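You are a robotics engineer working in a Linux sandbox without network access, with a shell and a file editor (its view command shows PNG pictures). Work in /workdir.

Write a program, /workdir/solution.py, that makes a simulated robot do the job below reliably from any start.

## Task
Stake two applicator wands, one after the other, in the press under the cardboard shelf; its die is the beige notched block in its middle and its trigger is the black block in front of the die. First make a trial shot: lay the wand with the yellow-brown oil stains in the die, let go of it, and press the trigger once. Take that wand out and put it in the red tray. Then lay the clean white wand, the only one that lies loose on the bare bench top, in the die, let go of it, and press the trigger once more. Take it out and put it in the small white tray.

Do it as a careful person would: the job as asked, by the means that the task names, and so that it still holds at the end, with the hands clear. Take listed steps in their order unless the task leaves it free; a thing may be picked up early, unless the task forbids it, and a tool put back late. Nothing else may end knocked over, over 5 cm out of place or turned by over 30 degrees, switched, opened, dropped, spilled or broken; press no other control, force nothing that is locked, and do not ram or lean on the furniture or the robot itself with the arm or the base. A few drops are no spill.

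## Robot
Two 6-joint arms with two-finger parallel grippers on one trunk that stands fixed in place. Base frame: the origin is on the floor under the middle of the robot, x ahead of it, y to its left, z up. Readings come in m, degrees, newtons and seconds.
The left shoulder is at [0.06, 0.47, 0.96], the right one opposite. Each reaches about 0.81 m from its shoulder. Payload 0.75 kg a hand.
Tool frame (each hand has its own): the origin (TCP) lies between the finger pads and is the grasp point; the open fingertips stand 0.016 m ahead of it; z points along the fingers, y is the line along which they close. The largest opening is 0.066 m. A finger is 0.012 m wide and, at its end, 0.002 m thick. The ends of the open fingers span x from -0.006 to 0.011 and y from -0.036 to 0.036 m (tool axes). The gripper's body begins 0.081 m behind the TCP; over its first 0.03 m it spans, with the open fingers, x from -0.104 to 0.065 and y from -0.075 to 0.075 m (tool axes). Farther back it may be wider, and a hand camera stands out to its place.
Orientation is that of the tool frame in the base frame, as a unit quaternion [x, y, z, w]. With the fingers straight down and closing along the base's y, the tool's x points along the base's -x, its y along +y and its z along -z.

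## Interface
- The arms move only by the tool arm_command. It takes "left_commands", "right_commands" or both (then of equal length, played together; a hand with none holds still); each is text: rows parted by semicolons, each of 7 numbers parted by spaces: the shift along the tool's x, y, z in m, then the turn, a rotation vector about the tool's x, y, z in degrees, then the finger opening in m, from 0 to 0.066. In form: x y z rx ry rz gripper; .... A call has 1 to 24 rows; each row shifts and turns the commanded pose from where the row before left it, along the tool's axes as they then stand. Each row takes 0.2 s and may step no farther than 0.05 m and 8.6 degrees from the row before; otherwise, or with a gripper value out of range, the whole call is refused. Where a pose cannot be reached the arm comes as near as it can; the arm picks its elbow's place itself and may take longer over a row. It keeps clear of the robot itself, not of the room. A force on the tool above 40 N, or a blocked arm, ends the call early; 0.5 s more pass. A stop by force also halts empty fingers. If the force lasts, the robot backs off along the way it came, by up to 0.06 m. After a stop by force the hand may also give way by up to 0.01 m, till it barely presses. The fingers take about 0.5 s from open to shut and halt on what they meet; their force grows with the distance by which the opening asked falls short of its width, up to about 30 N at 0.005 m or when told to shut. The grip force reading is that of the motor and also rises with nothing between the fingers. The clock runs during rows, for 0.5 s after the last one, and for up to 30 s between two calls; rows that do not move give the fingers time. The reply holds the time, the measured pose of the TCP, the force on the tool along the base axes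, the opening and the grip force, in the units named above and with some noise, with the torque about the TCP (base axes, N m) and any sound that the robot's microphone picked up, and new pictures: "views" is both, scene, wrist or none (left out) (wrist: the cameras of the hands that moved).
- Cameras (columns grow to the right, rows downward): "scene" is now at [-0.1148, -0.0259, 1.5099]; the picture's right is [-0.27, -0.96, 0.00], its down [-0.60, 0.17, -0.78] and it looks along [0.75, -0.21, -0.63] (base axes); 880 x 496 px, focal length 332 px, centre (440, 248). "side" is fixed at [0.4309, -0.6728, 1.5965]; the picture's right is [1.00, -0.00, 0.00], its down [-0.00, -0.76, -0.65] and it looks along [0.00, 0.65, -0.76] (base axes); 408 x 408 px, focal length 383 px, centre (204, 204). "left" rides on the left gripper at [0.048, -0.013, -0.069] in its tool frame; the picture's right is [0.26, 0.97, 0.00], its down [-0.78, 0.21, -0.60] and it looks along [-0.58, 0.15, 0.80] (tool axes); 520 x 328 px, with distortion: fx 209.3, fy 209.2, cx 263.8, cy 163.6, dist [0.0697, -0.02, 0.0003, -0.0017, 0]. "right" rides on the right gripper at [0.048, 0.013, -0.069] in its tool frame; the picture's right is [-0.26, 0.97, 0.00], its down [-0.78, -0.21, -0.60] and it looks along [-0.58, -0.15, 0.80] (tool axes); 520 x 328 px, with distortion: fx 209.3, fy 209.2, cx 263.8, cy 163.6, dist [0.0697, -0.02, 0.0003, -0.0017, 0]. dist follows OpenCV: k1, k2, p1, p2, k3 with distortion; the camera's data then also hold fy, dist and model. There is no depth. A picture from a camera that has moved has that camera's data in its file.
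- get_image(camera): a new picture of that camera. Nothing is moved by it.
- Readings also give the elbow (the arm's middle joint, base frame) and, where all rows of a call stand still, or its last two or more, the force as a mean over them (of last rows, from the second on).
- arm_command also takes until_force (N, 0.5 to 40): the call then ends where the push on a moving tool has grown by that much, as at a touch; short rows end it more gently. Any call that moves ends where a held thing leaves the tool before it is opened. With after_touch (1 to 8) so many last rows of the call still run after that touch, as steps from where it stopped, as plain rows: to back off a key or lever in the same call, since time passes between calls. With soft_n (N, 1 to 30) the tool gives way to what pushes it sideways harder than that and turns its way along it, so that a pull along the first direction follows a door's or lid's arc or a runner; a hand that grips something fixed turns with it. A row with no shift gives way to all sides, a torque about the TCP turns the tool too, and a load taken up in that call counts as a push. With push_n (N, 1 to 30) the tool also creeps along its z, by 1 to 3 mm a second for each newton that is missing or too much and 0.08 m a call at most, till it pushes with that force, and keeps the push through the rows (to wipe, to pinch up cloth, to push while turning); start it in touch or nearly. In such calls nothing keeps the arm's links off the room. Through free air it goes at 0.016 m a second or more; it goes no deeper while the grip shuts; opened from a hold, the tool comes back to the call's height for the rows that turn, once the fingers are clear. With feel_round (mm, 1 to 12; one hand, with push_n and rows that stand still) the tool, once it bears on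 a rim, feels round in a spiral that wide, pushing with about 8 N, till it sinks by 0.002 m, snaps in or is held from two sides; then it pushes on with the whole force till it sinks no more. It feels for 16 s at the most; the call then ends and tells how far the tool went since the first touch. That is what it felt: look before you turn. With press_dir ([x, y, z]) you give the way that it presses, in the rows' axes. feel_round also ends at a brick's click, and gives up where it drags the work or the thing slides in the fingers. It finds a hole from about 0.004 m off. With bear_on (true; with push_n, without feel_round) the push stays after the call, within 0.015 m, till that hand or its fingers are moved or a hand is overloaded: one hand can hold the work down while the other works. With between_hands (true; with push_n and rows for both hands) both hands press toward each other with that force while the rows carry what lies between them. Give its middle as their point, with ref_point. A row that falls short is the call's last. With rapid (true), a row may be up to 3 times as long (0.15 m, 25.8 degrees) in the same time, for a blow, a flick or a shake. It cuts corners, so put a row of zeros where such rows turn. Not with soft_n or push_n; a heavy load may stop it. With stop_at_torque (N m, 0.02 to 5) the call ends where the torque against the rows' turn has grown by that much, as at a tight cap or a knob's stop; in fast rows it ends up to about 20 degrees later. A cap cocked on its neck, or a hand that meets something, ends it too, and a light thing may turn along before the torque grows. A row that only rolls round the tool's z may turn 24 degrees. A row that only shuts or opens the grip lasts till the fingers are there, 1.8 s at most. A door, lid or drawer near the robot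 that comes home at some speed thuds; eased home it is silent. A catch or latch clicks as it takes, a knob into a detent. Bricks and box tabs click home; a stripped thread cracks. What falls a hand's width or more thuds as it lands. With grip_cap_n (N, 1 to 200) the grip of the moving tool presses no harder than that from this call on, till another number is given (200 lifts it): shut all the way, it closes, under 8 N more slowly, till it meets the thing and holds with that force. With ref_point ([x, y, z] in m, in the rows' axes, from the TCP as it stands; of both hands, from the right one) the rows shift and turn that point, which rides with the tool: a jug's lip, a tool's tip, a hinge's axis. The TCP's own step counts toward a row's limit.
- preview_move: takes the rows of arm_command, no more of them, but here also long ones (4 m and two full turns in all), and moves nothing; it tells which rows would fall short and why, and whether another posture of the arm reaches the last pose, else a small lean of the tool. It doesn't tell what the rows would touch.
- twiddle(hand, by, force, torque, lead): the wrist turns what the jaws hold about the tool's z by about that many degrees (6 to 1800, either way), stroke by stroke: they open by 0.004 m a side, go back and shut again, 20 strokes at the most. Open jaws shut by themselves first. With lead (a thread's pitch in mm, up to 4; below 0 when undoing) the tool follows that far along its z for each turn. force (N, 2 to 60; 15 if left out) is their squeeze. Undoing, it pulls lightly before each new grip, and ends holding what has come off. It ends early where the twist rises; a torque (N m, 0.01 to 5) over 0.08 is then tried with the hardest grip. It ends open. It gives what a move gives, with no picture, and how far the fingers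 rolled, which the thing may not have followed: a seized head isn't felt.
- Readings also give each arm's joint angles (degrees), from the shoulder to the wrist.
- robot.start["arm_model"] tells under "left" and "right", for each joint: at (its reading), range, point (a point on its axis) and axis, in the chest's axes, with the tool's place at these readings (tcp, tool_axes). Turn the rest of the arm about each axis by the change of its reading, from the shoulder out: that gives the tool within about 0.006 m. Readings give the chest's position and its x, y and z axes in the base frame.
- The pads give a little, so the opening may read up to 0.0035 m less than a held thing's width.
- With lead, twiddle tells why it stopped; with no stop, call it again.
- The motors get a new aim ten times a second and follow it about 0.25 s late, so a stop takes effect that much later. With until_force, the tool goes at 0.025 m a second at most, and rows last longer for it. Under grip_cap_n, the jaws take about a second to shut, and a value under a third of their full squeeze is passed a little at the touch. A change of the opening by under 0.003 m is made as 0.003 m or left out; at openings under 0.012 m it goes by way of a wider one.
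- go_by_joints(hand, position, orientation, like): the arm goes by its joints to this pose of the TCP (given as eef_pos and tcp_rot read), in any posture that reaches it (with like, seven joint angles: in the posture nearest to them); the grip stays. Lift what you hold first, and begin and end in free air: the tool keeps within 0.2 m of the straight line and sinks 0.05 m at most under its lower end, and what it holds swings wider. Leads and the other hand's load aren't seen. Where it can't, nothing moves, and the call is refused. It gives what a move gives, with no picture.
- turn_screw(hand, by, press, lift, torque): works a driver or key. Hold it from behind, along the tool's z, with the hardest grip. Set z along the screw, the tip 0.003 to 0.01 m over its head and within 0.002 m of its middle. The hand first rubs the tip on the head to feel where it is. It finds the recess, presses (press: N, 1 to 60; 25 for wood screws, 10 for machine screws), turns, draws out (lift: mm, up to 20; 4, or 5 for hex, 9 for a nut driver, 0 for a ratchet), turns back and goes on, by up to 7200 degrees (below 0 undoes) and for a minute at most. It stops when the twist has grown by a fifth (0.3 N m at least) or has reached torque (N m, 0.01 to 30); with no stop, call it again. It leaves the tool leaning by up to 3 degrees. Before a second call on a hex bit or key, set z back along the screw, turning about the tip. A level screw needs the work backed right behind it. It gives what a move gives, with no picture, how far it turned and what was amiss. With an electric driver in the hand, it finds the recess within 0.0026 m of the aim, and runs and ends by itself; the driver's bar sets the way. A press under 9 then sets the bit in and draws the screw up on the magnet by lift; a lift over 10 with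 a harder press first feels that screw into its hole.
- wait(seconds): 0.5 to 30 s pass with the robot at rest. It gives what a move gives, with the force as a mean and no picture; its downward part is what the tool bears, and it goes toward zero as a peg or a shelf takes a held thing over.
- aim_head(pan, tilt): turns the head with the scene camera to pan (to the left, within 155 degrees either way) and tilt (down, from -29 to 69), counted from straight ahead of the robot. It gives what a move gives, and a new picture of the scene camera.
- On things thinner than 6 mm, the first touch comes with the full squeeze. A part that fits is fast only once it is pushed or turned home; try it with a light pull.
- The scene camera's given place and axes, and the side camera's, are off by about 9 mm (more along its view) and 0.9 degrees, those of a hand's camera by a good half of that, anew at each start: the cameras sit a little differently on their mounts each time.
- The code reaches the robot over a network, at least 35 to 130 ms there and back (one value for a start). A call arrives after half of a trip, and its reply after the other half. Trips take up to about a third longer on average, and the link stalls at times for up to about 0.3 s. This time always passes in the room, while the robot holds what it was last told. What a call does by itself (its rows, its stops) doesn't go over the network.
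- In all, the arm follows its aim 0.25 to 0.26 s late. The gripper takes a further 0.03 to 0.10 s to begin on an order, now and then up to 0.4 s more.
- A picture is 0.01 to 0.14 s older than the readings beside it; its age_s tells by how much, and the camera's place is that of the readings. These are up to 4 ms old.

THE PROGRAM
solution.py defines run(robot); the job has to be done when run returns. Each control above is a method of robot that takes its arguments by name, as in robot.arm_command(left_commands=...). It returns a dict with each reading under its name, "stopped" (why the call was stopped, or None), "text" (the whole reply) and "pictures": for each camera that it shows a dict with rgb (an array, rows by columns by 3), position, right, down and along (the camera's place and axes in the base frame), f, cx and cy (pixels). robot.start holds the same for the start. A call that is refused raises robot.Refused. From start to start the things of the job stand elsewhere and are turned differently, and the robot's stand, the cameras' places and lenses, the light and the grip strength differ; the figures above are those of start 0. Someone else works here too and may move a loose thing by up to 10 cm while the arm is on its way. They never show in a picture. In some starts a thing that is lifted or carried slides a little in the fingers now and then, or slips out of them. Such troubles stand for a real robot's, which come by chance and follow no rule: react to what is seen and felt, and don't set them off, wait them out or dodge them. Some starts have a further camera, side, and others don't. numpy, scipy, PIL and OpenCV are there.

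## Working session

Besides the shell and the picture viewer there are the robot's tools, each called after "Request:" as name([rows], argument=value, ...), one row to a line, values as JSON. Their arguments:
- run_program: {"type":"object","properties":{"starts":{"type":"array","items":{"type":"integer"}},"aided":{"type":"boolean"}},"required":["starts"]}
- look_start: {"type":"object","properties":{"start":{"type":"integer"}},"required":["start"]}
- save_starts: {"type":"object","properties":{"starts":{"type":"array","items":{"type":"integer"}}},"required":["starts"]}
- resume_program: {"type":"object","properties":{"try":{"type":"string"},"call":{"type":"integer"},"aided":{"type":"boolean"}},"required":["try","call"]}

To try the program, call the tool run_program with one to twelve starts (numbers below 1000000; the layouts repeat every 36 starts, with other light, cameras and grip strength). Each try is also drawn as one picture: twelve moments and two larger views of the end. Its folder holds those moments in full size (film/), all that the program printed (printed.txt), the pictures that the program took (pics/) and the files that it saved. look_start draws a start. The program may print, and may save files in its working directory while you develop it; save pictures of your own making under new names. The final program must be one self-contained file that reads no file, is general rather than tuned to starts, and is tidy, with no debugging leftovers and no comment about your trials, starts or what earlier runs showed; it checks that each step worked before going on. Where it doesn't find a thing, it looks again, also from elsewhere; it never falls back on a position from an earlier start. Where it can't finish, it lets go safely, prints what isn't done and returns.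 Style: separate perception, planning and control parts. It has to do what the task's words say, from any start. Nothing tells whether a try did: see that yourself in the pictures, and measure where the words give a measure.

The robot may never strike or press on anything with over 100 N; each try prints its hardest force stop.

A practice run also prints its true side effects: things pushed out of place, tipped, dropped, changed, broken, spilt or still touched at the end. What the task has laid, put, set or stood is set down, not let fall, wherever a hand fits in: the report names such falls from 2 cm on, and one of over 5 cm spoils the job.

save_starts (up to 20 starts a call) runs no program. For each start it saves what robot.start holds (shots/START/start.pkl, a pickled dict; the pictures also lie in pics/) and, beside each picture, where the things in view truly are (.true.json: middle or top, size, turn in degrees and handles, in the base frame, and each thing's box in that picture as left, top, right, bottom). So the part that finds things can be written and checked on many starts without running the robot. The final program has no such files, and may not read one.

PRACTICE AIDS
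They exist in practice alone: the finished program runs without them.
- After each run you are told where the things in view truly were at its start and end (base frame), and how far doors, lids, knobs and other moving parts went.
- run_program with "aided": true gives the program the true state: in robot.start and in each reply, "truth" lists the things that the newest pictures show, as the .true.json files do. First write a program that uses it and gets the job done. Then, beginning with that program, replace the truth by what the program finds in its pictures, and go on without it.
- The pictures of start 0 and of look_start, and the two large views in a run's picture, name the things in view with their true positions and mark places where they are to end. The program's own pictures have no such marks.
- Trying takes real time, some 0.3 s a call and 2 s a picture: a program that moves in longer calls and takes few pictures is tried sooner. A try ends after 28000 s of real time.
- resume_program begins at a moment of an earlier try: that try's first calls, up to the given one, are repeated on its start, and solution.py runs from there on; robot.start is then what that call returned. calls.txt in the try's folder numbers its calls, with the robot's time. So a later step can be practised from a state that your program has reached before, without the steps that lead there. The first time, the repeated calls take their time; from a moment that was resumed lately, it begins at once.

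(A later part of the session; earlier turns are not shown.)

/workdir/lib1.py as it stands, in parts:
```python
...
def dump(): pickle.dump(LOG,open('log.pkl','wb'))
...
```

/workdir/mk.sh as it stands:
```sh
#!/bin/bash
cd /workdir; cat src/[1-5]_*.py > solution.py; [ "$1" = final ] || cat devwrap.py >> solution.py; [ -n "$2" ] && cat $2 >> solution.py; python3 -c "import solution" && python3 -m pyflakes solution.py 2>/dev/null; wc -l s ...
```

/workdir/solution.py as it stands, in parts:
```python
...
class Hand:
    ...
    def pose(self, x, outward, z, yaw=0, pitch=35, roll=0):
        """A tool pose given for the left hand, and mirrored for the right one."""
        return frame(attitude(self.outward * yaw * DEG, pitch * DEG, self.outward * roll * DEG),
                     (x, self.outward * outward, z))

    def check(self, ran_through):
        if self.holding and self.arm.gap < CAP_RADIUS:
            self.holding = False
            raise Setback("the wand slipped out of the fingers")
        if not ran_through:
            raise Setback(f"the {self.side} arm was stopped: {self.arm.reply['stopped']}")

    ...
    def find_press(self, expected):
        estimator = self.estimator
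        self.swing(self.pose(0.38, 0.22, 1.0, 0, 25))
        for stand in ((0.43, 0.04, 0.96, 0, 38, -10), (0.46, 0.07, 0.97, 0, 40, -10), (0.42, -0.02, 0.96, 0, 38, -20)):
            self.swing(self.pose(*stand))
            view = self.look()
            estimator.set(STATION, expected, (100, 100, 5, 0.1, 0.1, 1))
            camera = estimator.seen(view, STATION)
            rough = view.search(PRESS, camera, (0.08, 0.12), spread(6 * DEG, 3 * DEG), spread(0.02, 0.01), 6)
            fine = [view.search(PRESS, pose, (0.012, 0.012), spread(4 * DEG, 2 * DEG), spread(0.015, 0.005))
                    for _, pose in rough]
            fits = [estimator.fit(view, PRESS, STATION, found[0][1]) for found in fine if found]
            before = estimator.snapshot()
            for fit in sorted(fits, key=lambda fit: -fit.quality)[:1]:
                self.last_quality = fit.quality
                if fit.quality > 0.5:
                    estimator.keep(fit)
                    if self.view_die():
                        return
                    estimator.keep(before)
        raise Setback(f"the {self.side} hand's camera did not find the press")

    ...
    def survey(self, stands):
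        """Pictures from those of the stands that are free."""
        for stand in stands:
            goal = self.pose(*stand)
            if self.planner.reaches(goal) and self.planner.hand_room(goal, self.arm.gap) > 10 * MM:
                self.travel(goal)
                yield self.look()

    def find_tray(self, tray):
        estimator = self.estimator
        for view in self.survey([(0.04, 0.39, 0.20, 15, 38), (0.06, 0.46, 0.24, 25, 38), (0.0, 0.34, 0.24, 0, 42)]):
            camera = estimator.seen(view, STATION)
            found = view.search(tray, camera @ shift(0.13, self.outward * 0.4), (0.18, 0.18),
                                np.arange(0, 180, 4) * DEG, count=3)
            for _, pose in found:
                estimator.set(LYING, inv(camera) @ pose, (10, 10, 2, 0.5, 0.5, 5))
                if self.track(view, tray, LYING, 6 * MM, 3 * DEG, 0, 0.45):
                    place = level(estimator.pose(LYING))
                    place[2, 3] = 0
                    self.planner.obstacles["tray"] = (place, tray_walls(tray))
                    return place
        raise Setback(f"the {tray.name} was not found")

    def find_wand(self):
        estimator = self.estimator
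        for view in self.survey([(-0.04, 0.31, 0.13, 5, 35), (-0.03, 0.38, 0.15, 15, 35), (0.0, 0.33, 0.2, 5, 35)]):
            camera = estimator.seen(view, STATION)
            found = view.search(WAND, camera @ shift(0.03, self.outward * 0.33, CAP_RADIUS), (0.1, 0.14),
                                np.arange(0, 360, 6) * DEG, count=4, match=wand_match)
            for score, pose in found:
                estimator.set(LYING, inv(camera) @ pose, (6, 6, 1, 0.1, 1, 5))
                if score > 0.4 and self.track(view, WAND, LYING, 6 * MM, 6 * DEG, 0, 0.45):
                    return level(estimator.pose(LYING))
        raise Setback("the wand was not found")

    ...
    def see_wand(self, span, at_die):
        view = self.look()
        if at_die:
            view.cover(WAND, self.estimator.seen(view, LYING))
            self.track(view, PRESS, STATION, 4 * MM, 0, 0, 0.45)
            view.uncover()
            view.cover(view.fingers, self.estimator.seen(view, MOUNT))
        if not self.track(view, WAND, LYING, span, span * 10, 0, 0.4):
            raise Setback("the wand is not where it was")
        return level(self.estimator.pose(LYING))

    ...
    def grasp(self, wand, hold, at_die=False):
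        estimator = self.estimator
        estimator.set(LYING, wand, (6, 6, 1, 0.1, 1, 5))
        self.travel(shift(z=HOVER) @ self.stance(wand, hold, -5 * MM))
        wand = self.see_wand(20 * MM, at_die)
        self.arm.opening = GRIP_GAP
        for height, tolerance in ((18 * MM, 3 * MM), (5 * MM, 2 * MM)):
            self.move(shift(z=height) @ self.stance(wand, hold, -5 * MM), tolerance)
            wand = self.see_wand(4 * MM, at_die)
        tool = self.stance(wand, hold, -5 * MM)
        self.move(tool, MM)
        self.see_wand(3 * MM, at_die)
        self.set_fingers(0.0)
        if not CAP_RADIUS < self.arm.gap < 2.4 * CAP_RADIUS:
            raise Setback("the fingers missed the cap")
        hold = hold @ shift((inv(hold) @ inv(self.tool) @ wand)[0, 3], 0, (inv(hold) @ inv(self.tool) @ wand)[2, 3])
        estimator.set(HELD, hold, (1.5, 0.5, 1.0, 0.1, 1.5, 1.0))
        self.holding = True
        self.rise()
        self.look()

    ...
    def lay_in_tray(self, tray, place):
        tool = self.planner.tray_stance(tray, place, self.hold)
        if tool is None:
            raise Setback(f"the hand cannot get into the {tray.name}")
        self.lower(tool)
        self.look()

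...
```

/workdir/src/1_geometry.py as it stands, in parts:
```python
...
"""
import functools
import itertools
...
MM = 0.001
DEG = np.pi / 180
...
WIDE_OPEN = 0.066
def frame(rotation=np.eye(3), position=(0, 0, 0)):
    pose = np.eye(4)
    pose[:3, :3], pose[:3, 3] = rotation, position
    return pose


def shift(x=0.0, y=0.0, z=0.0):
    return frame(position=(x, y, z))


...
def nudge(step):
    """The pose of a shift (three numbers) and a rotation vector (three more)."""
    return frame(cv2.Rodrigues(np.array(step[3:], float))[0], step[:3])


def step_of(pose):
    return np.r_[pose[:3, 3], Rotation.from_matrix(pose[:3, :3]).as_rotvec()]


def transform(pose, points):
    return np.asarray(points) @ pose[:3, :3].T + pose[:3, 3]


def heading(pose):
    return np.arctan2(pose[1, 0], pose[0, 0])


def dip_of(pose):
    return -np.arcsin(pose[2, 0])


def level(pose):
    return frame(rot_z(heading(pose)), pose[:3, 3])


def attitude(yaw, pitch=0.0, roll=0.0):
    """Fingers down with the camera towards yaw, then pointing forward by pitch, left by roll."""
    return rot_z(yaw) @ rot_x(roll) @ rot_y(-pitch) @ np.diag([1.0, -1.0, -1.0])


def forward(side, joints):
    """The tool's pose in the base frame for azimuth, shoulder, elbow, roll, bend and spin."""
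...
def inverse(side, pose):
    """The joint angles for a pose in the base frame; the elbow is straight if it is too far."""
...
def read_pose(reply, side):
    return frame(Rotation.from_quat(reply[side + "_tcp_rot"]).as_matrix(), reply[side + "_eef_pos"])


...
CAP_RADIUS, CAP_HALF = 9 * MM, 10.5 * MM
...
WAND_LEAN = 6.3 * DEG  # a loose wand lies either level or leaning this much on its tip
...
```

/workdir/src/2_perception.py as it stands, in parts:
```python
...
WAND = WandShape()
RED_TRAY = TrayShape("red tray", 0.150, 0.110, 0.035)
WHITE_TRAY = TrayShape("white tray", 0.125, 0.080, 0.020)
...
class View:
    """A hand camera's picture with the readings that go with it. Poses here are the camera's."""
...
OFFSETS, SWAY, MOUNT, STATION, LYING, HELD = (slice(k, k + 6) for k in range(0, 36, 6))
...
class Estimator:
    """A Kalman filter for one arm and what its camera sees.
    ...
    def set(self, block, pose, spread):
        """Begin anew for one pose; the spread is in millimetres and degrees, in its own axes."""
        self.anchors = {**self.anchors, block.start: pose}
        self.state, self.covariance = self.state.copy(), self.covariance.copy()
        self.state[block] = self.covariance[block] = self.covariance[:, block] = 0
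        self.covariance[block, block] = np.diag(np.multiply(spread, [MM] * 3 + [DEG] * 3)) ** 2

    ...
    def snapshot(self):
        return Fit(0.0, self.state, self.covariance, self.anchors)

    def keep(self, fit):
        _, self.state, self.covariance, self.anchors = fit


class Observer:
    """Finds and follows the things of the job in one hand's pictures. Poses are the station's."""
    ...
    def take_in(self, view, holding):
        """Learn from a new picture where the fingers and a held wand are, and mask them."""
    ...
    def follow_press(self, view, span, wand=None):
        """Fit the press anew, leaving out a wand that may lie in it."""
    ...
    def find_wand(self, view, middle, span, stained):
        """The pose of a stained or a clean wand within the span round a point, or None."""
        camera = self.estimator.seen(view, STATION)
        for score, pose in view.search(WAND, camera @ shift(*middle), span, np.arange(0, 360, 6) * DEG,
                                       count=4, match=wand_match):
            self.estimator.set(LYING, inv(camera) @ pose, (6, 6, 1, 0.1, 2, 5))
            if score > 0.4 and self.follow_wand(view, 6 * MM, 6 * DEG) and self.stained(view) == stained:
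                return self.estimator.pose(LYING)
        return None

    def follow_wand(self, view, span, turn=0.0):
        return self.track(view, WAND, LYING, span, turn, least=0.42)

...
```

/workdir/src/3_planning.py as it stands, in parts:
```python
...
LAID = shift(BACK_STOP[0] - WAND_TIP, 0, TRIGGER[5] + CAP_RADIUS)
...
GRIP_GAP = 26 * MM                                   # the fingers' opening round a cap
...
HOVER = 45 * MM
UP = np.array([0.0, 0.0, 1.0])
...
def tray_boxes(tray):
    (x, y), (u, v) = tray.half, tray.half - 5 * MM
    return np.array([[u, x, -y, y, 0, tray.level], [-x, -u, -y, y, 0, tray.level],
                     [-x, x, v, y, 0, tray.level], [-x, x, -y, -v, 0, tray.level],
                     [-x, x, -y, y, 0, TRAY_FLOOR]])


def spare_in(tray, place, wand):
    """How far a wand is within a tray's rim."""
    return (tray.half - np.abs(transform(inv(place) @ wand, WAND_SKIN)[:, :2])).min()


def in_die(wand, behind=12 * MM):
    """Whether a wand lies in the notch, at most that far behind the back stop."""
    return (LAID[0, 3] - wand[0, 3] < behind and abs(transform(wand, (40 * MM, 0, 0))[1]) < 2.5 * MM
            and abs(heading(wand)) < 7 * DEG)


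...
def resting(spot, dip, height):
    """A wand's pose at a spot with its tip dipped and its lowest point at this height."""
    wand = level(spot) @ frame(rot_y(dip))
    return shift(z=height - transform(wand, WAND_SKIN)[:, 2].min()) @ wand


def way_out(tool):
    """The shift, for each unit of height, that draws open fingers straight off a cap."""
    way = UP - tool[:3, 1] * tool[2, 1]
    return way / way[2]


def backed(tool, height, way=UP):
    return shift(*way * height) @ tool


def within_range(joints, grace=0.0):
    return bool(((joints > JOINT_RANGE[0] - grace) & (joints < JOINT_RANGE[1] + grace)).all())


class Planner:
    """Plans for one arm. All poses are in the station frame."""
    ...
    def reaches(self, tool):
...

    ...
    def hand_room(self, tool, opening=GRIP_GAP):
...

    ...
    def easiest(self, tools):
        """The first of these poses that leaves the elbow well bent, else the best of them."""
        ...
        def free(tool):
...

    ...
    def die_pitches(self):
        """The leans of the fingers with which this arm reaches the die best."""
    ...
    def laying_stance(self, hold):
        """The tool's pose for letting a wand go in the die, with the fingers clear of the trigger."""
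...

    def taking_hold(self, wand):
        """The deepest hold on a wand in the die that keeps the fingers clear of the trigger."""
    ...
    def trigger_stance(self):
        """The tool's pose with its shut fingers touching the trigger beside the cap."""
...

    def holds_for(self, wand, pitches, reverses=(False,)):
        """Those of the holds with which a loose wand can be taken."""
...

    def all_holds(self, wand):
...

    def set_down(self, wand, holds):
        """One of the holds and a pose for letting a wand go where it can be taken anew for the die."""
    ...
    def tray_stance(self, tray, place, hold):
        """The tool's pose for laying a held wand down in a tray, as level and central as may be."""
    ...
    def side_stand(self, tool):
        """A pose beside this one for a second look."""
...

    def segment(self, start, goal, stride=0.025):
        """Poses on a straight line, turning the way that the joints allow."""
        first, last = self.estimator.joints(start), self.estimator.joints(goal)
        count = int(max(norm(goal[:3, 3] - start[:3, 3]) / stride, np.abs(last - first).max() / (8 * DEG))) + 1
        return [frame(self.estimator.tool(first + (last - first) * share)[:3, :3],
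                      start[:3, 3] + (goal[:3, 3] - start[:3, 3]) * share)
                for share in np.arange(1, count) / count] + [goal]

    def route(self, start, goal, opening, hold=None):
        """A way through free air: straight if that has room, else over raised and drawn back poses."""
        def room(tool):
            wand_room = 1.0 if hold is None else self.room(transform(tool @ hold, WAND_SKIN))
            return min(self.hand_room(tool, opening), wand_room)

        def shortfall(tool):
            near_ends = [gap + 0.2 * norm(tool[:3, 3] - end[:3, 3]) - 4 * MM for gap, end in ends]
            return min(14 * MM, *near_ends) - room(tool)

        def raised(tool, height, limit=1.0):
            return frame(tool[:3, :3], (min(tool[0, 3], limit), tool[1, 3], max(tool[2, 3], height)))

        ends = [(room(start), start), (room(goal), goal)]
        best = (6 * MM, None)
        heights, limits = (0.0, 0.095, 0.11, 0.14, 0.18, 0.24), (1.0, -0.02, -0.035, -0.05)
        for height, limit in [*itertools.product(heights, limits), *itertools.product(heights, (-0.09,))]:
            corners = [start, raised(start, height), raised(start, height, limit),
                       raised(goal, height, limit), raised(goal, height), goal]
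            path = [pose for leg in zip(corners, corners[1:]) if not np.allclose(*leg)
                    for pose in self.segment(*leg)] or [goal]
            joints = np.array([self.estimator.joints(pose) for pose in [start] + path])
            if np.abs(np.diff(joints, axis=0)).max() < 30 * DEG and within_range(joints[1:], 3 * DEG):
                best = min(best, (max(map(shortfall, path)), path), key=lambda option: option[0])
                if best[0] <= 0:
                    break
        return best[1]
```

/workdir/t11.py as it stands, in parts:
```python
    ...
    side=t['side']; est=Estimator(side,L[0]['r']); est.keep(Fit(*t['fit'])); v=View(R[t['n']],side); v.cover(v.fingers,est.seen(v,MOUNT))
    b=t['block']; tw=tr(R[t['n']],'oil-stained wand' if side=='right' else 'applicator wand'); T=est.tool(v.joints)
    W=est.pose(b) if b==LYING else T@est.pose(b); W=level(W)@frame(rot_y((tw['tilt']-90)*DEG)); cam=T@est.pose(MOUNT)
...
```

```bash
cd /workdir; python3 - <<'E'
def sub(f,a,b,n=1):
    s=open(f).read(); assert a in s,(f,a); open(f,'w').write(s.replace(a,b,n))
p='src/3_planning.py'
s=open(p).read(); i=s.index('    def segment('); j=s.index('    def route(')
s=s[:i]+'''    def segment(self, start, goal, stride=0.025):
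        """Poses on a straight line if the joints allow it, else on the arc that they make together."""
        first, last = self.estimator.joints(start), self.estimator.joints(goal)
        count = int(max(norm(goal[:3, 3] - start[:3, 3]) / stride, np.abs(last - first).max() / (8 * DEG))) + 1
        arc = [self.estimator.tool(joints) for joints in np.linspace(first, last, count + 1)[1:]]
        line = [frame(pose[:3, :3], point)
                for pose, point in zip(arc, np.linspace(start[:3, 3], goal[:3, 3], count + 1)[1:])]
        joints = np.array([first] + [self.estimator.joints(pose) for pose in line])
        smooth = np.abs(np.diff(joints, axis=0)).max() < 25 * DEG and within_range(joints[1:-1], 3 * DEG)
        return line if smooth else arc

'''+s[j:]
a=s.index('            path = [pose for leg')
s=s[:a]+'''            if not all(map(self.reaches, corners[2:4])) and height:
                continue
            path = [pose for leg in zip(corners, corners[1:]) if not np.allclose(*leg)
                    for pose in self.segment(*leg)] or [goal]
            if within_range(np.array([self.estimator.joints(pose) for pose in path]), 4 * DEG):
                best = min(best, (max(map(shortfall, path)), path), key=lambda option: option[0])
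                if best[0] <= 0:
                    break
        return best[1]
'''
s=s.replace('''            if not all(map(self.reaches, corners[2:4])) and height:
                continue
''','')
open(p,'w').write(s)
E
cat > src/4_control.py <<'E'


# ======================================================================================
# Control
# ======================================================================================
SLACK = DEG * np.array([[-0.1, -1.4, -0.35, -0.15, -0.15, -0.15],  # how far a joint's command must lead
                        [0.1, 0.4, 0.15, 0.15, 0.15, 0.15]])       # for it to move back or forth
ELBOW = 2
GRIP_FORCE = 12


class Arm:
    """Moves one arm through joint readings, leading each joint by what its friction takes."""

    def __init__(self, robot, side):
        self.robot, self.side = robot, side
        self.reply = robot.start
        self.command = read_pose(self.reply, side)
        self.opening = WIDE_OPEN

    @property
    def joints(self):
        return inverse(self.side, read_pose(self.reply, self.side))

    @property
    def gap(self):
        return self.reply[self.side + "_opening"]

    @property
    def clicked(self):
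        return any(line.startswith("heard") and "click" in line for line in self.reply["text"].splitlines())

    def play(self, aims, **options):
        """Command these poses in turn. Tells whether the arm ran through without a stop."""
        rows = []
        for aim in aims:
            whole = step_of(inv(self.command) @ aim)
            for left in range(1 + int(max(norm(whole[:3]) / 0.045, norm(whole[3:]) / (8.2 * DEG))), 0, -1):
                step = step_of(inv(self.command) @ aim) / left
                self.command = self.command @ nudge(step)
                rows.append(" ".join(f"{value:.6f}" for value in (*step[:3], *step[3:] / DEG, self.opening)))
        for first in range(0, len(rows), 24):
            self.reply = self.robot.arm_command(**{self.side + "_commands": "; ".join(rows[first:first + 24])},
                                                **options)
            if self.reply["stopped"] or "out of reach" in self.reply["text"]:
                self.command = read_pose(self.reply, self.side)
                return False
        return True

    def follow(self, path):
        """Go through these joint readings."""
        here = self.joints
        lead = inverse(self.side, self.command) - here
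        aims = []
        for joints in path:
            forth, back = joints > here + 0.1 * DEG, joints < here - 0.1 * DEG
            lead = np.select([forth, back], SLACK[::-1], lead)
            aims.append(forward(self.side, joints + lead))
            here = np.where(forth | back, joints, here)
        return self.play(aims + aims[-1:])

    def creep(self, due, goal):
        """A short step between two joint readings that also makes up for the arm's miss of the first.

        No joint is given a new lead, so none overshoots. The elbow, which would need long moves
        for small misses, leaves its share of the miss to the other joints.
        """
        miss = due - self.joints
        there = inv(forward(self.side, due))
        effects = np.array([step_of(there @ forward(self.side, due + step)) / 1e-5
                            for step in np.eye(6) * 1e-5]).T * np.repeat([1.0, 0.03], 3)[:, None]
        shares = np.linalg.lstsq(np.delete(effects, ELBOW, 1), effects[:, ELBOW], rcond=None)[0]
        step = goal - due + miss + np.insert(shares, ELBOW, -1) * miss[ELBOW]
        start = inverse(self.side, self.command)
        aims = [forward(self.side, start + step * share) for share in (0.5, 1, 1)]
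        return self.play(aims)

    def set_fingers(self, opening):
        self.opening = opening
        return self.play([self.command] * 4, grip_cap_n=GRIP_FORCE)

    def picture(self):
        self.play([self.command], views="wrist")
        return View(self.reply, self.side)
E
cat > src/5_task.py <<'E'


# ======================================================================================
# The job
# ======================================================================================
TRIES = 4

# Stands for looking: x, distance outward, z, yaw, pitch and roll (degrees), as for the left hand.
PRESS_STANDS = [(0.43, 0.04, 0.96, 0, 38, -10), (0.46, 0.07, 0.97, 0, 40, -10),  # in the base frame
                (0.42, -0.02, 0.96, 0, 38, -20), (0.44, 0.12, 0.98, 0, 42, 0)]
TRAY_STANDS = [(0.04, 0.39, 0.20, 15, 38), (0.06, 0.46, 0.24, 25, 38), (0.0, 0.34, 0.24, 0, 42),
               (0.02, 0.42, 0.14, 10, 45)]
WAND_STANDS = [(-0.04, 0.31, 0.13, 5, 35), (-0.03, 0.38, 0.15, 15, 35), (-0.05, 0.25, 0.12, 0, 40),
               (0.03, 0.41, 0.17, 15, 38), (-0.06, 0.15, 0.13, 0, 35), (-0.06, 0.03, 0.13, 0, 35, -14)]


class Setback(Exception):
    """A step did not work; the job may try it again."""


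class Hand:
    """One arm with its camera and its skills. Poses are in the station frame."""

    def __init__(self, robot, side):
        self.side = side
        self.arm = Arm(robot, side)
        self.estimator = Estimator(side, robot.start)
        self.observer = Observer(self.estimator)
        self.planner = Planner(self.estimator)
        self.outward = self.planner.outward
        self.holding = False
        self.at_work = False

    @property
    def tool(self):
        return self.estimator.tool(self.arm.joints)

    @property
    def hold(self):
        return self.estimator.pose(HELD) if self.holding else None

    def pose(self, x, outward, z, yaw=0, pitch=35, roll=0):
        """A tool pose given for the left hand, and mirrored for the right one."""
        return frame(attitude(self.outward * yaw * DEG, pitch * DEG, self.outward * roll * DEG),
                     (x, self.outward * outward, z))

    def need(self, plan, purpose):
        if plan is None:
            raise Setback(f"the {self.side} hand has no way to {purpose}")
        return plan

    # ---- moving ----
    def check_hold(self):
        if self.holding and self.arm.gap < 3 * MM:
            self.holding = False
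            raise Setback("the wand slipped out of the fingers")

    def move(self, plan_path):
        """Follow a path. Friction alone can stop the arm, so it is planned and tried anew."""
        for _ in range(TRIES):
            ran_through = self.arm.follow([self.estimator.joints(pose) for pose in plan_path()])
            self.check_hold()
            if ran_through:
                return
        raise Setback(f"the {self.side} arm was stopped: {self.arm.reply['stopped'] or 'out of reach'}")

    def travel(self, goal):
        self.move(lambda: self.need(self.planner.route(self.tool, goal, self.arm.gap, self.hold), "pass"))

    def slide(self, goal):
        self.move(lambda: self.planner.segment(self.tool, goal, 10 * MM))

    def swing(self, goal):
        """Move high above the bench; the goal is in the base frame."""
        self.move(lambda: self.planner.segment(self.tool, inv(self.estimator.pose(STATION)) @ goal))

    def sink(self, goal, way=UP, tolerance=1.5 * MM):
        """Come down on a pose from this way, in ever shorter steps and never back up."""
        for _ in range(4):
            height = self.tool[2, 3] - goal[2, 3]
            due = backed(goal, height, way)
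            if height < MM and norm(due[:2, 3] - self.tool[:2, 3]) < tolerance:
                break
            aim = backed(goal, min(height, max(height - 3 * MM, 0) / 4), way)
            self.arm.creep(self.estimator.joints(due), self.estimator.joints(aim))
            self.check_hold()
        miss = self.tool[:3, 3] - goal[:3, 3]
        if miss[2] > 4 * MM or norm(miss[:2]) > 3 * tolerance + 2 * MM:
            raise Setback(f"the {self.side} hand did not get to its place")

    def rise(self):
        self.slide(backed(self.tool, HOVER, UP if self.holding else way_out(self.tool)))

    def set_fingers(self, opening):
        for _ in range(TRIES):
            if self.arm.set_fingers(opening):
                break
        self.check_hold()

    def park(self):
        self.swing(frame(attitude(self.outward * np.pi), (0.30, self.outward * 0.40, 1.08)))

    def withdraw(self):
        if self.at_work:
            self.travel(self.pose(-0.15, 0.3, 0.25, 10, 20))

    # ---- looking ----
    def look(self):
        view = self.arm.picture()
        self.check_hold()
        self.observer.take_in(view, self.holding)
        return view

    def survey(self, stands):
        """Pictures from those of the stands that are free."""
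        for stand in stands:
            goal = self.pose(*stand)
            if self.planner.reaches(goal) and self.planner.hand_room(goal, self.arm.gap) > 10 * MM:
                self.travel(goal)
                yield self.look()

    def find_press(self, expected):
        self.swing(self.pose(0.38, 0.22, 1.0, 0, 25))
        for stand in PRESS_STANDS:
            self.swing(self.pose(*stand))
            view, unknowing = self.look(), self.estimator.snapshot()
            if self.observer.find_press(view, expected):
                seen = [self.view_die(*stand) for stand in ((-0.04, 0.0, 0.125), (-0.03, 0.05, 0.105))]
                if any(seen):
                    self.at_work = True
                    return
            self.estimator.keep(unknowing)
        raise Setback(f"the {self.side} hand's camera did not find the press")

    def view_die(self, *stand):
        self.travel(self.planner.easiest(self.pose(*stand, 0, 35, -roll) for roll in range(6, 40, 4)))
        return self.observer.follow_press(self.look(), 12 * MM)

    def check_press(self, span, wand=None):
        view = self.look()
        if not self.observer.follow_press(view, span, wand):
            raise Setback("the press is not to be seen where it was")
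        return view

    def find_tray(self, tray):
        for view in self.survey(TRAY_STANDS):
            place = self.observer.find_tray(view, tray, shift(0.13, self.outward * 0.4), 0.19)
            if place is not None:
                self.planner.obstacles["tray"] = (place, tray_boxes(tray))
                return place
        raise Setback(f"the {tray.name} was not found")

    def find_wand(self, stained):
        for view in self.survey(WAND_STANDS):
            x, y = self.tool[:2, 3]
            wand = self.observer.find_wand(view, (x + 0.07, y, CAP_RADIUS), (0.11, 0.13), stained)
            if wand is not None:
                return resting(wand, 0, self.planner.floor(wand))
        raise Setback("the wand was not found")

    def see_wand(self, view, span, turn=0.0):
        if not self.observer.follow_wand(view, span, turn):
            raise Setback("the wand is not where it was")
        return self.estimator.pose(LYING)

    def see_in_die(self):
        """The pose of the wand in the die, seen from where the hand is, or None."""
        view = self.check_press(8 * MM, LAID)
        self.estimator.set(LYING, LAID, (4, 3, 0.3, 0.1, 0.3, 4))
        if self.observer.follow_wand(view, 12 * MM, 6 * DEG) and in_die(self.estimator.pose(LYING)):
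            return level(self.estimator.pose(LYING))
        return None

    def measure_wand(self, wand, hover):
        """A loose wand's pose from two pictures, which tell whether it leans on its tip."""
        floor = self.planner.floor(wand)
        self.estimator.set(LYING, resting(wand, WAND_LEAN / 2, floor), (10, 10, 1, 0.1, 4, 10))
        self.travel(self.planner.side_stand(hover))
        self.see_wand(self.look(), 25 * MM, 18 * DEG)
        self.travel(hover)
        wand = self.see_wand(self.look(), 10 * MM, 3 * DEG)
        wand = resting(wand, WAND_LEAN * (dip_of(wand) > WAND_LEAN / 2), floor)
        self.estimator.set(LYING, wand, (2, 2, 0.3, 0.1, 0.2, 1.5))
        return wand

    # ---- handling ----
    def grasp(self, wand, hold, see):
        """From above a wand, come down round its cap, looking on the way, and lift it."""
        def stance():
            return self.need(self.planner.stance(wand, hold, -6 * MM), "get at the wand")

        tool = stance()
        self.arm.opening = GRIP_GAP
        self.slide(backed(tool, 23 * MM, way_out(tool)))
        for height, tolerance in ((10 * MM, 2 * MM), (0, 1.5 * MM)):
            seen = see()
            tool, wand = seen @ inv(wand) @ tool, seen
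            self.sink(backed(tool, height, way_out(tool)), way_out(tool), tolerance)
        wand = see()
        x, _, z = (inv(hold) @ inv(self.tool) @ wand)[:3, 3]
        self.set_fingers(0.0)
        if not 1.75 * CAP_RADIUS < self.arm.gap < 2.3 * CAP_RADIUS:
            raise Setback("the fingers missed the cap")
        self.estimator.set(HELD, hold @ shift(x, 0, z), np.ones(6))
        self.holding = True
        self.rise()
        self.look()

    def take_loose(self, wand, hold):
        tool = self.need(self.planner.stance(wand, hold, -3 * MM), "get at the wand")
        wand = self.measure_wand(wand, backed(tool, HOVER, way_out(tool)))
        self.grasp(wand, hold, lambda: self.see_wand(self.look(), 5 * MM))

    def over_die(self):
        """Go to look at the die. Gives the pose of the wand in it, or None."""
        tool = self.need(self.planner.stance(LAID, self.planner.taking_hold(LAID), -6 * MM), "reach the die")
        self.travel(backed(tool, HOVER, way_out(tool)))
        return self.see_in_die()

    def take_from_die(self, wand):
        self.grasp(wand, self.planner.taking_hold(wand), lambda: self.see_wand(self.check_press(4 * MM, wand), 4 * MM))

    def take_for_die(self, wand):
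        """Take a loose wand, setting it down and taking it anew if it lies the wrong way round."""
        for _ in range(TRIES):
            holds = self.planner.holds_for(wand, self.planner.die_pitches())
            if holds:
                return self.take_loose(wand, holds[0])
            hold, spot = self.need(self.planner.set_down(wand, self.planner.all_holds(wand)), "turn the wand")
            self.take_loose(wand, hold)
            wand = self.put_down(spot)
        raise Setback("the wand would not lie the right way round")

    def release(self):
        self.holding = False
        self.set_fingers(GRIP_GAP)
        if self.arm.gap < GRIP_GAP - 4 * MM:
            self.set_fingers(GRIP_GAP)
        self.rise()
        self.set_fingers(WIDE_OPEN)

    def lower(self, tool):
        """From above, set the held wand down with the tool at this pose. Gives where it should lie."""
        self.slide(backed(tool, 15 * MM))
        self.sink(tool, tolerance=3 * MM)
        wand = self.tool @ self.hold
        self.release()
        return resting(wand, 0, self.planner.floor(wand))

    def put_down(self, spot):
        tool = self.need(self.planner.stance(spot, self.hold, -2 * MM), "set the wand down")
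        self.travel(backed(tool, HOVER))
        return self.lower(tool)

    def lay_in_die(self):
        """Lower the wand into the notch a little short, slide it up to the back stop and let go."""
        def stance(short):
            return shift(-short) @ self.need(self.planner.laying_stance(self.hold), "reach the die")

        self.travel(backed(stance(4 * MM), HOVER))
        self.check_press(10 * MM)
        self.slide(backed(stance(4 * MM), 24 * MM))
        for height, tolerance in ((10 * MM, 1.5 * MM), (0, 1.2 * MM)):
            self.check_press(4 * MM)
            self.sink(backed(stance(4 * MM), height), tolerance=tolerance)
        for _ in range(TRIES):
            self.check_press(3 * MM)
            short = LAID[0, 3] - (self.tool @ self.hold)[0, 3]
            if short < 0.8 * MM:
                break
            ahead = shift(min(short, 5 * MM)) @ self.tool
            self.arm.creep(self.estimator.joints(ahead), self.estimator.joints(ahead))
        self.release()

    def press_trigger(self):
        """Push the trigger down with shut fingers, a step at a time, until it clicks."""
        touch = self.planner.trigger_stance()
        self.travel(backed(touch, HOVER))
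        self.check_press(10 * MM, LAID)
        self.arm.opening = 0.0
        self.slide(backed(touch, 22 * MM))
        self.check_press(4 * MM, LAID)
        self.sink(backed(touch, 5 * MM), tolerance=2 * MM)
        for _ in range(14):
            self.arm.play([shift(z=-1.5 * MM) @ self.arm.command] * 2)
            if self.arm.clicked:
                return True
        return False

    def lay_in_tray(self, tray):
        for _ in range(TRIES):
            place = self.find_tray(tray)
            tool = self.need(self.planner.tray_stance(tray, place, self.hold), f"get into the {tray.name}")
            self.travel(backed(tool, HOVER))
            seen = self.observer.find_tray(self.look(), tray, place, 8 * MM, 4 * DEG)
            if seen is not None:
                self.planner.obstacles["tray"] = (seen, tray_boxes(tray))
                return self.lower(shift(*seen[:3, 3] - place[:3, 3]) @ tool)
        raise Setback(f"the {tray.name} did not stay in its place")

    def lies_in_tray(self, tray, wand):
        place = self.planner.obstacles["tray"][0]
        for view in itertools.chain([self.look()], self.survey(TRAY_STANDS)):
            self.estimator.set(LYING, wand, (10, 10, 2, 0.1, 4, 10))
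            if self.observer.follow_wand(view, 25 * MM, 21 * DEG):
                return spare_in(tray, place, self.estimator.pose(LYING)) > 0
        return False

    def get_clear(self):
        """End up above the work with empty, open fingers; a held wand is set down on the bench."""
        if self.arm.opening < GRIP_GAP and self.arm.gap > 3 * MM and not self.holding:
            self.set_fingers(GRIP_GAP)
        if self.planner.hand_room(self.tool, WIDE_OPEN) < 15 * MM:
            self.rise()
        if self.holding:
            self.put_down(self.need(self.planner.set_down(self.tool, [self.hold]), "set the wand down")[1])
        self.set_fingers(WIDE_OPEN)


class Staking:
    """One wand's way from the bench through the press to its tray."""

    def __init__(self, name, stained, tray, hand, presser):
        self.name, self.stained, self.tray, self.hand, self.presser = name, stained, tray, hand, presser
        self.may_be_in_die = self.shot = self.done = False

    def undone(self):
        steps = [(self.shot, f"stake the {self.name}"), (self.done, f"put the {self.name} in the {self.tray.name}")]
        return [step for done, step in steps if not done]

    def load(self):
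        """Get the wand to lie in the die, right up to the back stop, where the pins meet its stem."""
        hand = self.hand
        wand = hand.over_die() if self.may_be_in_die else None
        for _ in range(TRIES):
            if wand is None:
                hand.take_for_die(hand.find_wand(self.stained))
            elif in_die(wand, 2.3 * MM):
                return
            else:
                hand.take_from_die(wand)
            self.may_be_in_die = True
            hand.lay_in_die()
            wand = hand.see_in_die()
        if wand is None or not in_die(wand, 2.3 * MM):
            raise Setback("the wand would not lie right in the die")

    def shoot(self):
        if self.presser is not self.hand:
            self.hand.withdraw()
        try:
            self.shot = self.presser.press_trigger()
        finally:
            self.presser.get_clear()
            if self.presser is not self.hand:
                self.presser.withdraw()
        if not self.shot:
            raise Setback("the trigger did not click")

    def unload(self):
        hand = self.hand
        wand = hand.over_die()
        if wand is None:
            wand = hand.find_wand(self.stained)
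            if spare_in(self.tray, hand.planner.obstacles["tray"][0], wand) > 0:
                return
            holds = hand.planner.holds_for(wand, hand.planner.die_pitches()) or hand.planner.all_holds(wand)
            hand.take_loose(wand, hand.need(next(iter(holds), None), "get at the wand"))
        else:
            hand.take_from_die(wand)
        if not hand.lies_in_tray(self.tray, hand.lay_in_tray(self.tray)):
            raise Setback(f"the wand is not to be seen in the {self.tray.name}")

    def carry_out(self):
        hand = self.hand
        hand.find_press(shift(0.51, 0.0, 0.75))
        for _ in range(2 * TRIES):
            try:
                if not self.shot:
                    hand.find_tray(self.tray)
                    self.load()
                    self.shoot()
                self.unload()
                self.done = True
                break
            except Setback as setback:
                print(f"{self.name}: {setback}")
                hand.get_clear()
        hand.withdraw()


def run(robot):
    right, left = Hand(robot, "right"), Hand(robot, "left")
    stakings = [Staking("oil-stained wand", True, RED_TRAY, right, right),
                Staking("clean wand", False, WHITE_TRAY, left, right)]
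    try:
        left.park()
        right.park()
        for staking in stakings:
            staking.carry_out()
            if not staking.done:
                break
    except (Setback, robot.Refused) as trouble:
        print(f"giving up: {trouble}")
        for hand in (right, left):
            with contextlib.suppress(Setback, robot.Refused):
                hand.get_clear()
                hand.withdraw()
    undone = [step for staking in stakings for step in staking.undone()]
    print("not done: " + "; ".join(undone) if undone else "both wands are staked and in their trays")
E
sed -i 's/^import functools/import contextlib\nimport functools/' src/1_geometry.py
cat > devwrap.py <<'E'


# ---------------- development wrapper (not part of the final program) ----------------
import pickle as _pk, traceback as _tb, time as _time
np.set_printoptions(precision=1, suppress=True, linewidth=200)
_LOG = []; _S = dict(n=0, truth={}, org=None, q=0, hands={})
def _ypr(T):
    a = Rotation.from_matrix(T[:3, :3] @ np.diag([1., -1, -1])).as_euler('ZXY', degrees=True)
    return '(%s y%.0f p%.0f r%.0f)' % (T[:3, 3] * 1000, a[0], -a[2], a[1])
def _wp(T): return '(%s h%.1f d%.1f)' % (T[:3, 3] * 1000, heading(T) / DEG, -np.arcsin(T[2, 0]) / DEG)
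def _truth(r):
    for t in r.get('truth', []) or []: _S['truth'][t['name']] = dict(t, n=_S['n'])
    if _S['org'] is None and 'middle press die' in _S['truth']: _S['org'] = np.array(_S['truth']['middle press die']['top']) - [0, 0, .037]
def _tw(side):
    t = _S['truth'].get(_S.get('wand') or ('oil-stained wand' if side == 'right' else 'applicator wand'))
    if t is None or _S['org'] is None or t['n'] != _S['n']: return None
    return np.array(t['centre']) - _S['org'], t.get('yaw', 0) - 90, t.get('tilt')
class _Proxy:
    def __init__(s, robot): s._r = robot; s.start = robot.start; s.Refused = robot.Refused; _truth(robot.start)
    def __getattr__(s, name):
        f = getattr(s._r, name)
        def g(**k):
            r = f(**k); _S['n'] += 1; _truth(r); _LOG.append(dict(n=_S['n'], name=name, args=k, r=r))
            extra = [l for l in r['text'].split('\n') if not l.startswith(('time', 'left', 'right', 'chest', 'head', 'stops so far'))] if name != 'get_image' else []
            if r.get('stopped') or extra: print('   #%d !! %s %s' % (_S['n'], r.get('stopped'), ' | '.join(extra)[:300]))
            return r
        return g
def _wrap(cls, name, after=None, before=None):
    f = getattr(cls, name)
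    def g(self, *a, **k):
        if before: before(self, *a, **k)
        out = f(self, *a, **k)
        if after: after(self, out, *a, **k)
        return out
    setattr(cls, name, g)
_wrap(Hand, '__init__', after=lambda s, o, robot, side: _S['hands'].__setitem__(side, s))
for _n in ('find_press', 'find_tray', 'find_wand', 'take_loose', 'take_from_die', 'put_down', 'release', 'lay_in_die', 'press_trigger', 'lay_in_tray', 'lies_in_tray', 'over_die', 'get_clear'):
    if hasattr(Hand, _n): _wrap(Hand, _n, before=lambda s, *a, _n=_n, **k: print('== %s %s #%d' % (s.side, _n, _S['n'])))
_wrap(Estimator, 'fit', after=lambda s, f, *a, **k: _S.__setitem__('q', max(_S['q'], f.quality)))
def _after_track(o, ok, view, shape, block, *a, **k):
    e = o.estimator; s = _S['hands'][e.side]
    _LOG.append(dict(n=_S['n'], name='track', side=s.side, block=block, shape=getattr(shape, 'name', type(shape).__name__), fit=tuple(e.snapshot()), ok=ok, q=_S['q'], holding=s.holding, obstacles=dict(s.planner.obstacles)))
    if block == MOUNT and _S['q'] > .7: return
    m = '   #%d %s q%.2f%s' % (_S['n'], {MOUNT.start: 'fing', STATION.start: 'press', LYING.start: 'lying' if shape is WAND else 'tray', HELD.start: 'held'}[block.start], _S['q'], '' if ok else ' FAIL')
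    if shape is WAND:
        W = e.pose(LYING) if block == LYING else s.tool @ e.pose(HELD)
        m += ' ' + _wp(W)
        t = _tw(s.side)
        if t: m += ' true %s err %s tilt %s' % ((t[0] * 1000).round().astype(int), (transform(W, [.0165, 0, 0]) - t[0]) * 1000, t[2])
        m += ' intool %s' % (transform(inv(s.tool) @ W, [0, 0, 0]) * 1000)
    elif block == LYING: m += ' ' + _wp(e.pose(LYING))
    elif block == STATION: m += ' tool ' + _ypr(s.tool)
    print(m)
_wrap(Observer, 'track', after=_after_track, before=lambda *a, **k: _S.__setitem__('q', 0))
_wrap(Observer, 'find_press', after=lambda o, ok, *a: print('   #%d wide press q%.2f' % (_S['n'], _S['q'])), before=lambda *a, **k: _S.__setitem__('q', 0))
_wrap(Observer, 'stained', after=lambda o, ok, *a: print('   stained %s %s' % (ok, np.round(getattr(o, 'yellow', 0), 2).tolist())))
for _n in ('sink', 'slide', 'travel'):
    _wrap(Hand, _n, before=lambda s, *a, **k: _S.__setitem__('n0', _S['n']), after=lambda s, o, goal, *a, _n=_n, **k: print('   #%d %s(%d) %s err %s rot %.1f e%.0f' % (_S['n'], _n, _S['n'] - _S['n0'], _ypr(goal), (s.tool[:3, 3] - goal[:3, 3]) * 1000, norm(step_of(inv(goal) @ s.tool)[3:]) / DEG, s.arm.joints[2] / DEG)))
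_wrap(Hand, 'set_fingers', after=lambda s, o, w: w == 0 and print('   #%d fingers -> %.1f force %s' % (_S['n'], s.arm.gap * 1000, s.arm.reply[s.side + '_grip_force'])))
_run = run
def run(robot):
    _LOG.append(dict(n=0, name='start', r=robot.start)); t0 = _time.process_time()
    try: _run(_Proxy(robot))
    except Exception: print(_tb.format_exc()[-900:])
    _pk.dump(_LOG, open('log.pkl', 'wb')); print('calls', _S['n'], 'cpu %.0f' % (_time.process_time() - t0))
E
./mk.sh; python3 t6.py "[17,4,0]"
```

```text
1434 solution.py
 17 r pick (-20 -282 20 y-90 p10 r0) set (-30 -285 23 y-0 p10 r0) cap-25 h0 d-0 [12 z68 x-30] die (-22 -1 58 y-0 p33 r6) e38 [17 z103 x-50] room3.4 tray (123 -401 23 y6 p35 r6) [47 z140 x-23] t1.5
 17 l pick (18 312 19 y19 p30 r-0) set (-22 318 26 y-151 p10 r4) cap-25 h30 d-20 [25 z95 x-35] die (-22 0 58 y0 p33 r-2) e38 [18 z103 x-50] room4.4 tray (77 376 23 y-10 p35 r-8) [45 z140 x-35] t3.7
 4 r pick (-20 -282 20 y-90 p10 r0) set (-20 -285 23 y-0 p10 r0) cap-15 h0 d-0 [12 z68 x-20] die (-22 -2 58 y-0 p33 r12) e38 [18 z103 x-50] room2.9 tray (80 -403 25 y-36 p35 r-4) [28 z110 x-50] t1.6
 4 l pick (17 312 19 y19 p30 r-0) set (-11 346 26 y-166 p10 r2) cap-15 h15 d-20 [22 z95 x-35] die (-22 0 58 y-0 p33 r0) e66 [21 z103 x-50] room4.4 tray (91 373 23 y-10 p35 r-8) [42 z140 x-35] t5.9
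 0 r pick (-20 -282 20 y-90 p10 r0) set (-20 -344 23 y-15 p10 r0) cap-15 h-15 d-0 [11 z68 x-20] die (-22 0 58 y-0 p33 r0) e62 [21 z103 x-50] room4.4 tray (111 -332 36 y48 p19 r2) [39 z100 x-90] t11.9
 0 l pick (18 312 19 y19 p30 r-0) set (-22 318 26 y-151 p10 r4) cap-25 h30 d-20 [24 z95 x-35] die (-22 1 58 y0 p33 r-6) e36 [18 z103 x-50] room3.1 tray (90 378 23 y-20 p35 r-8) [43 z140 x-35] t5.1
```

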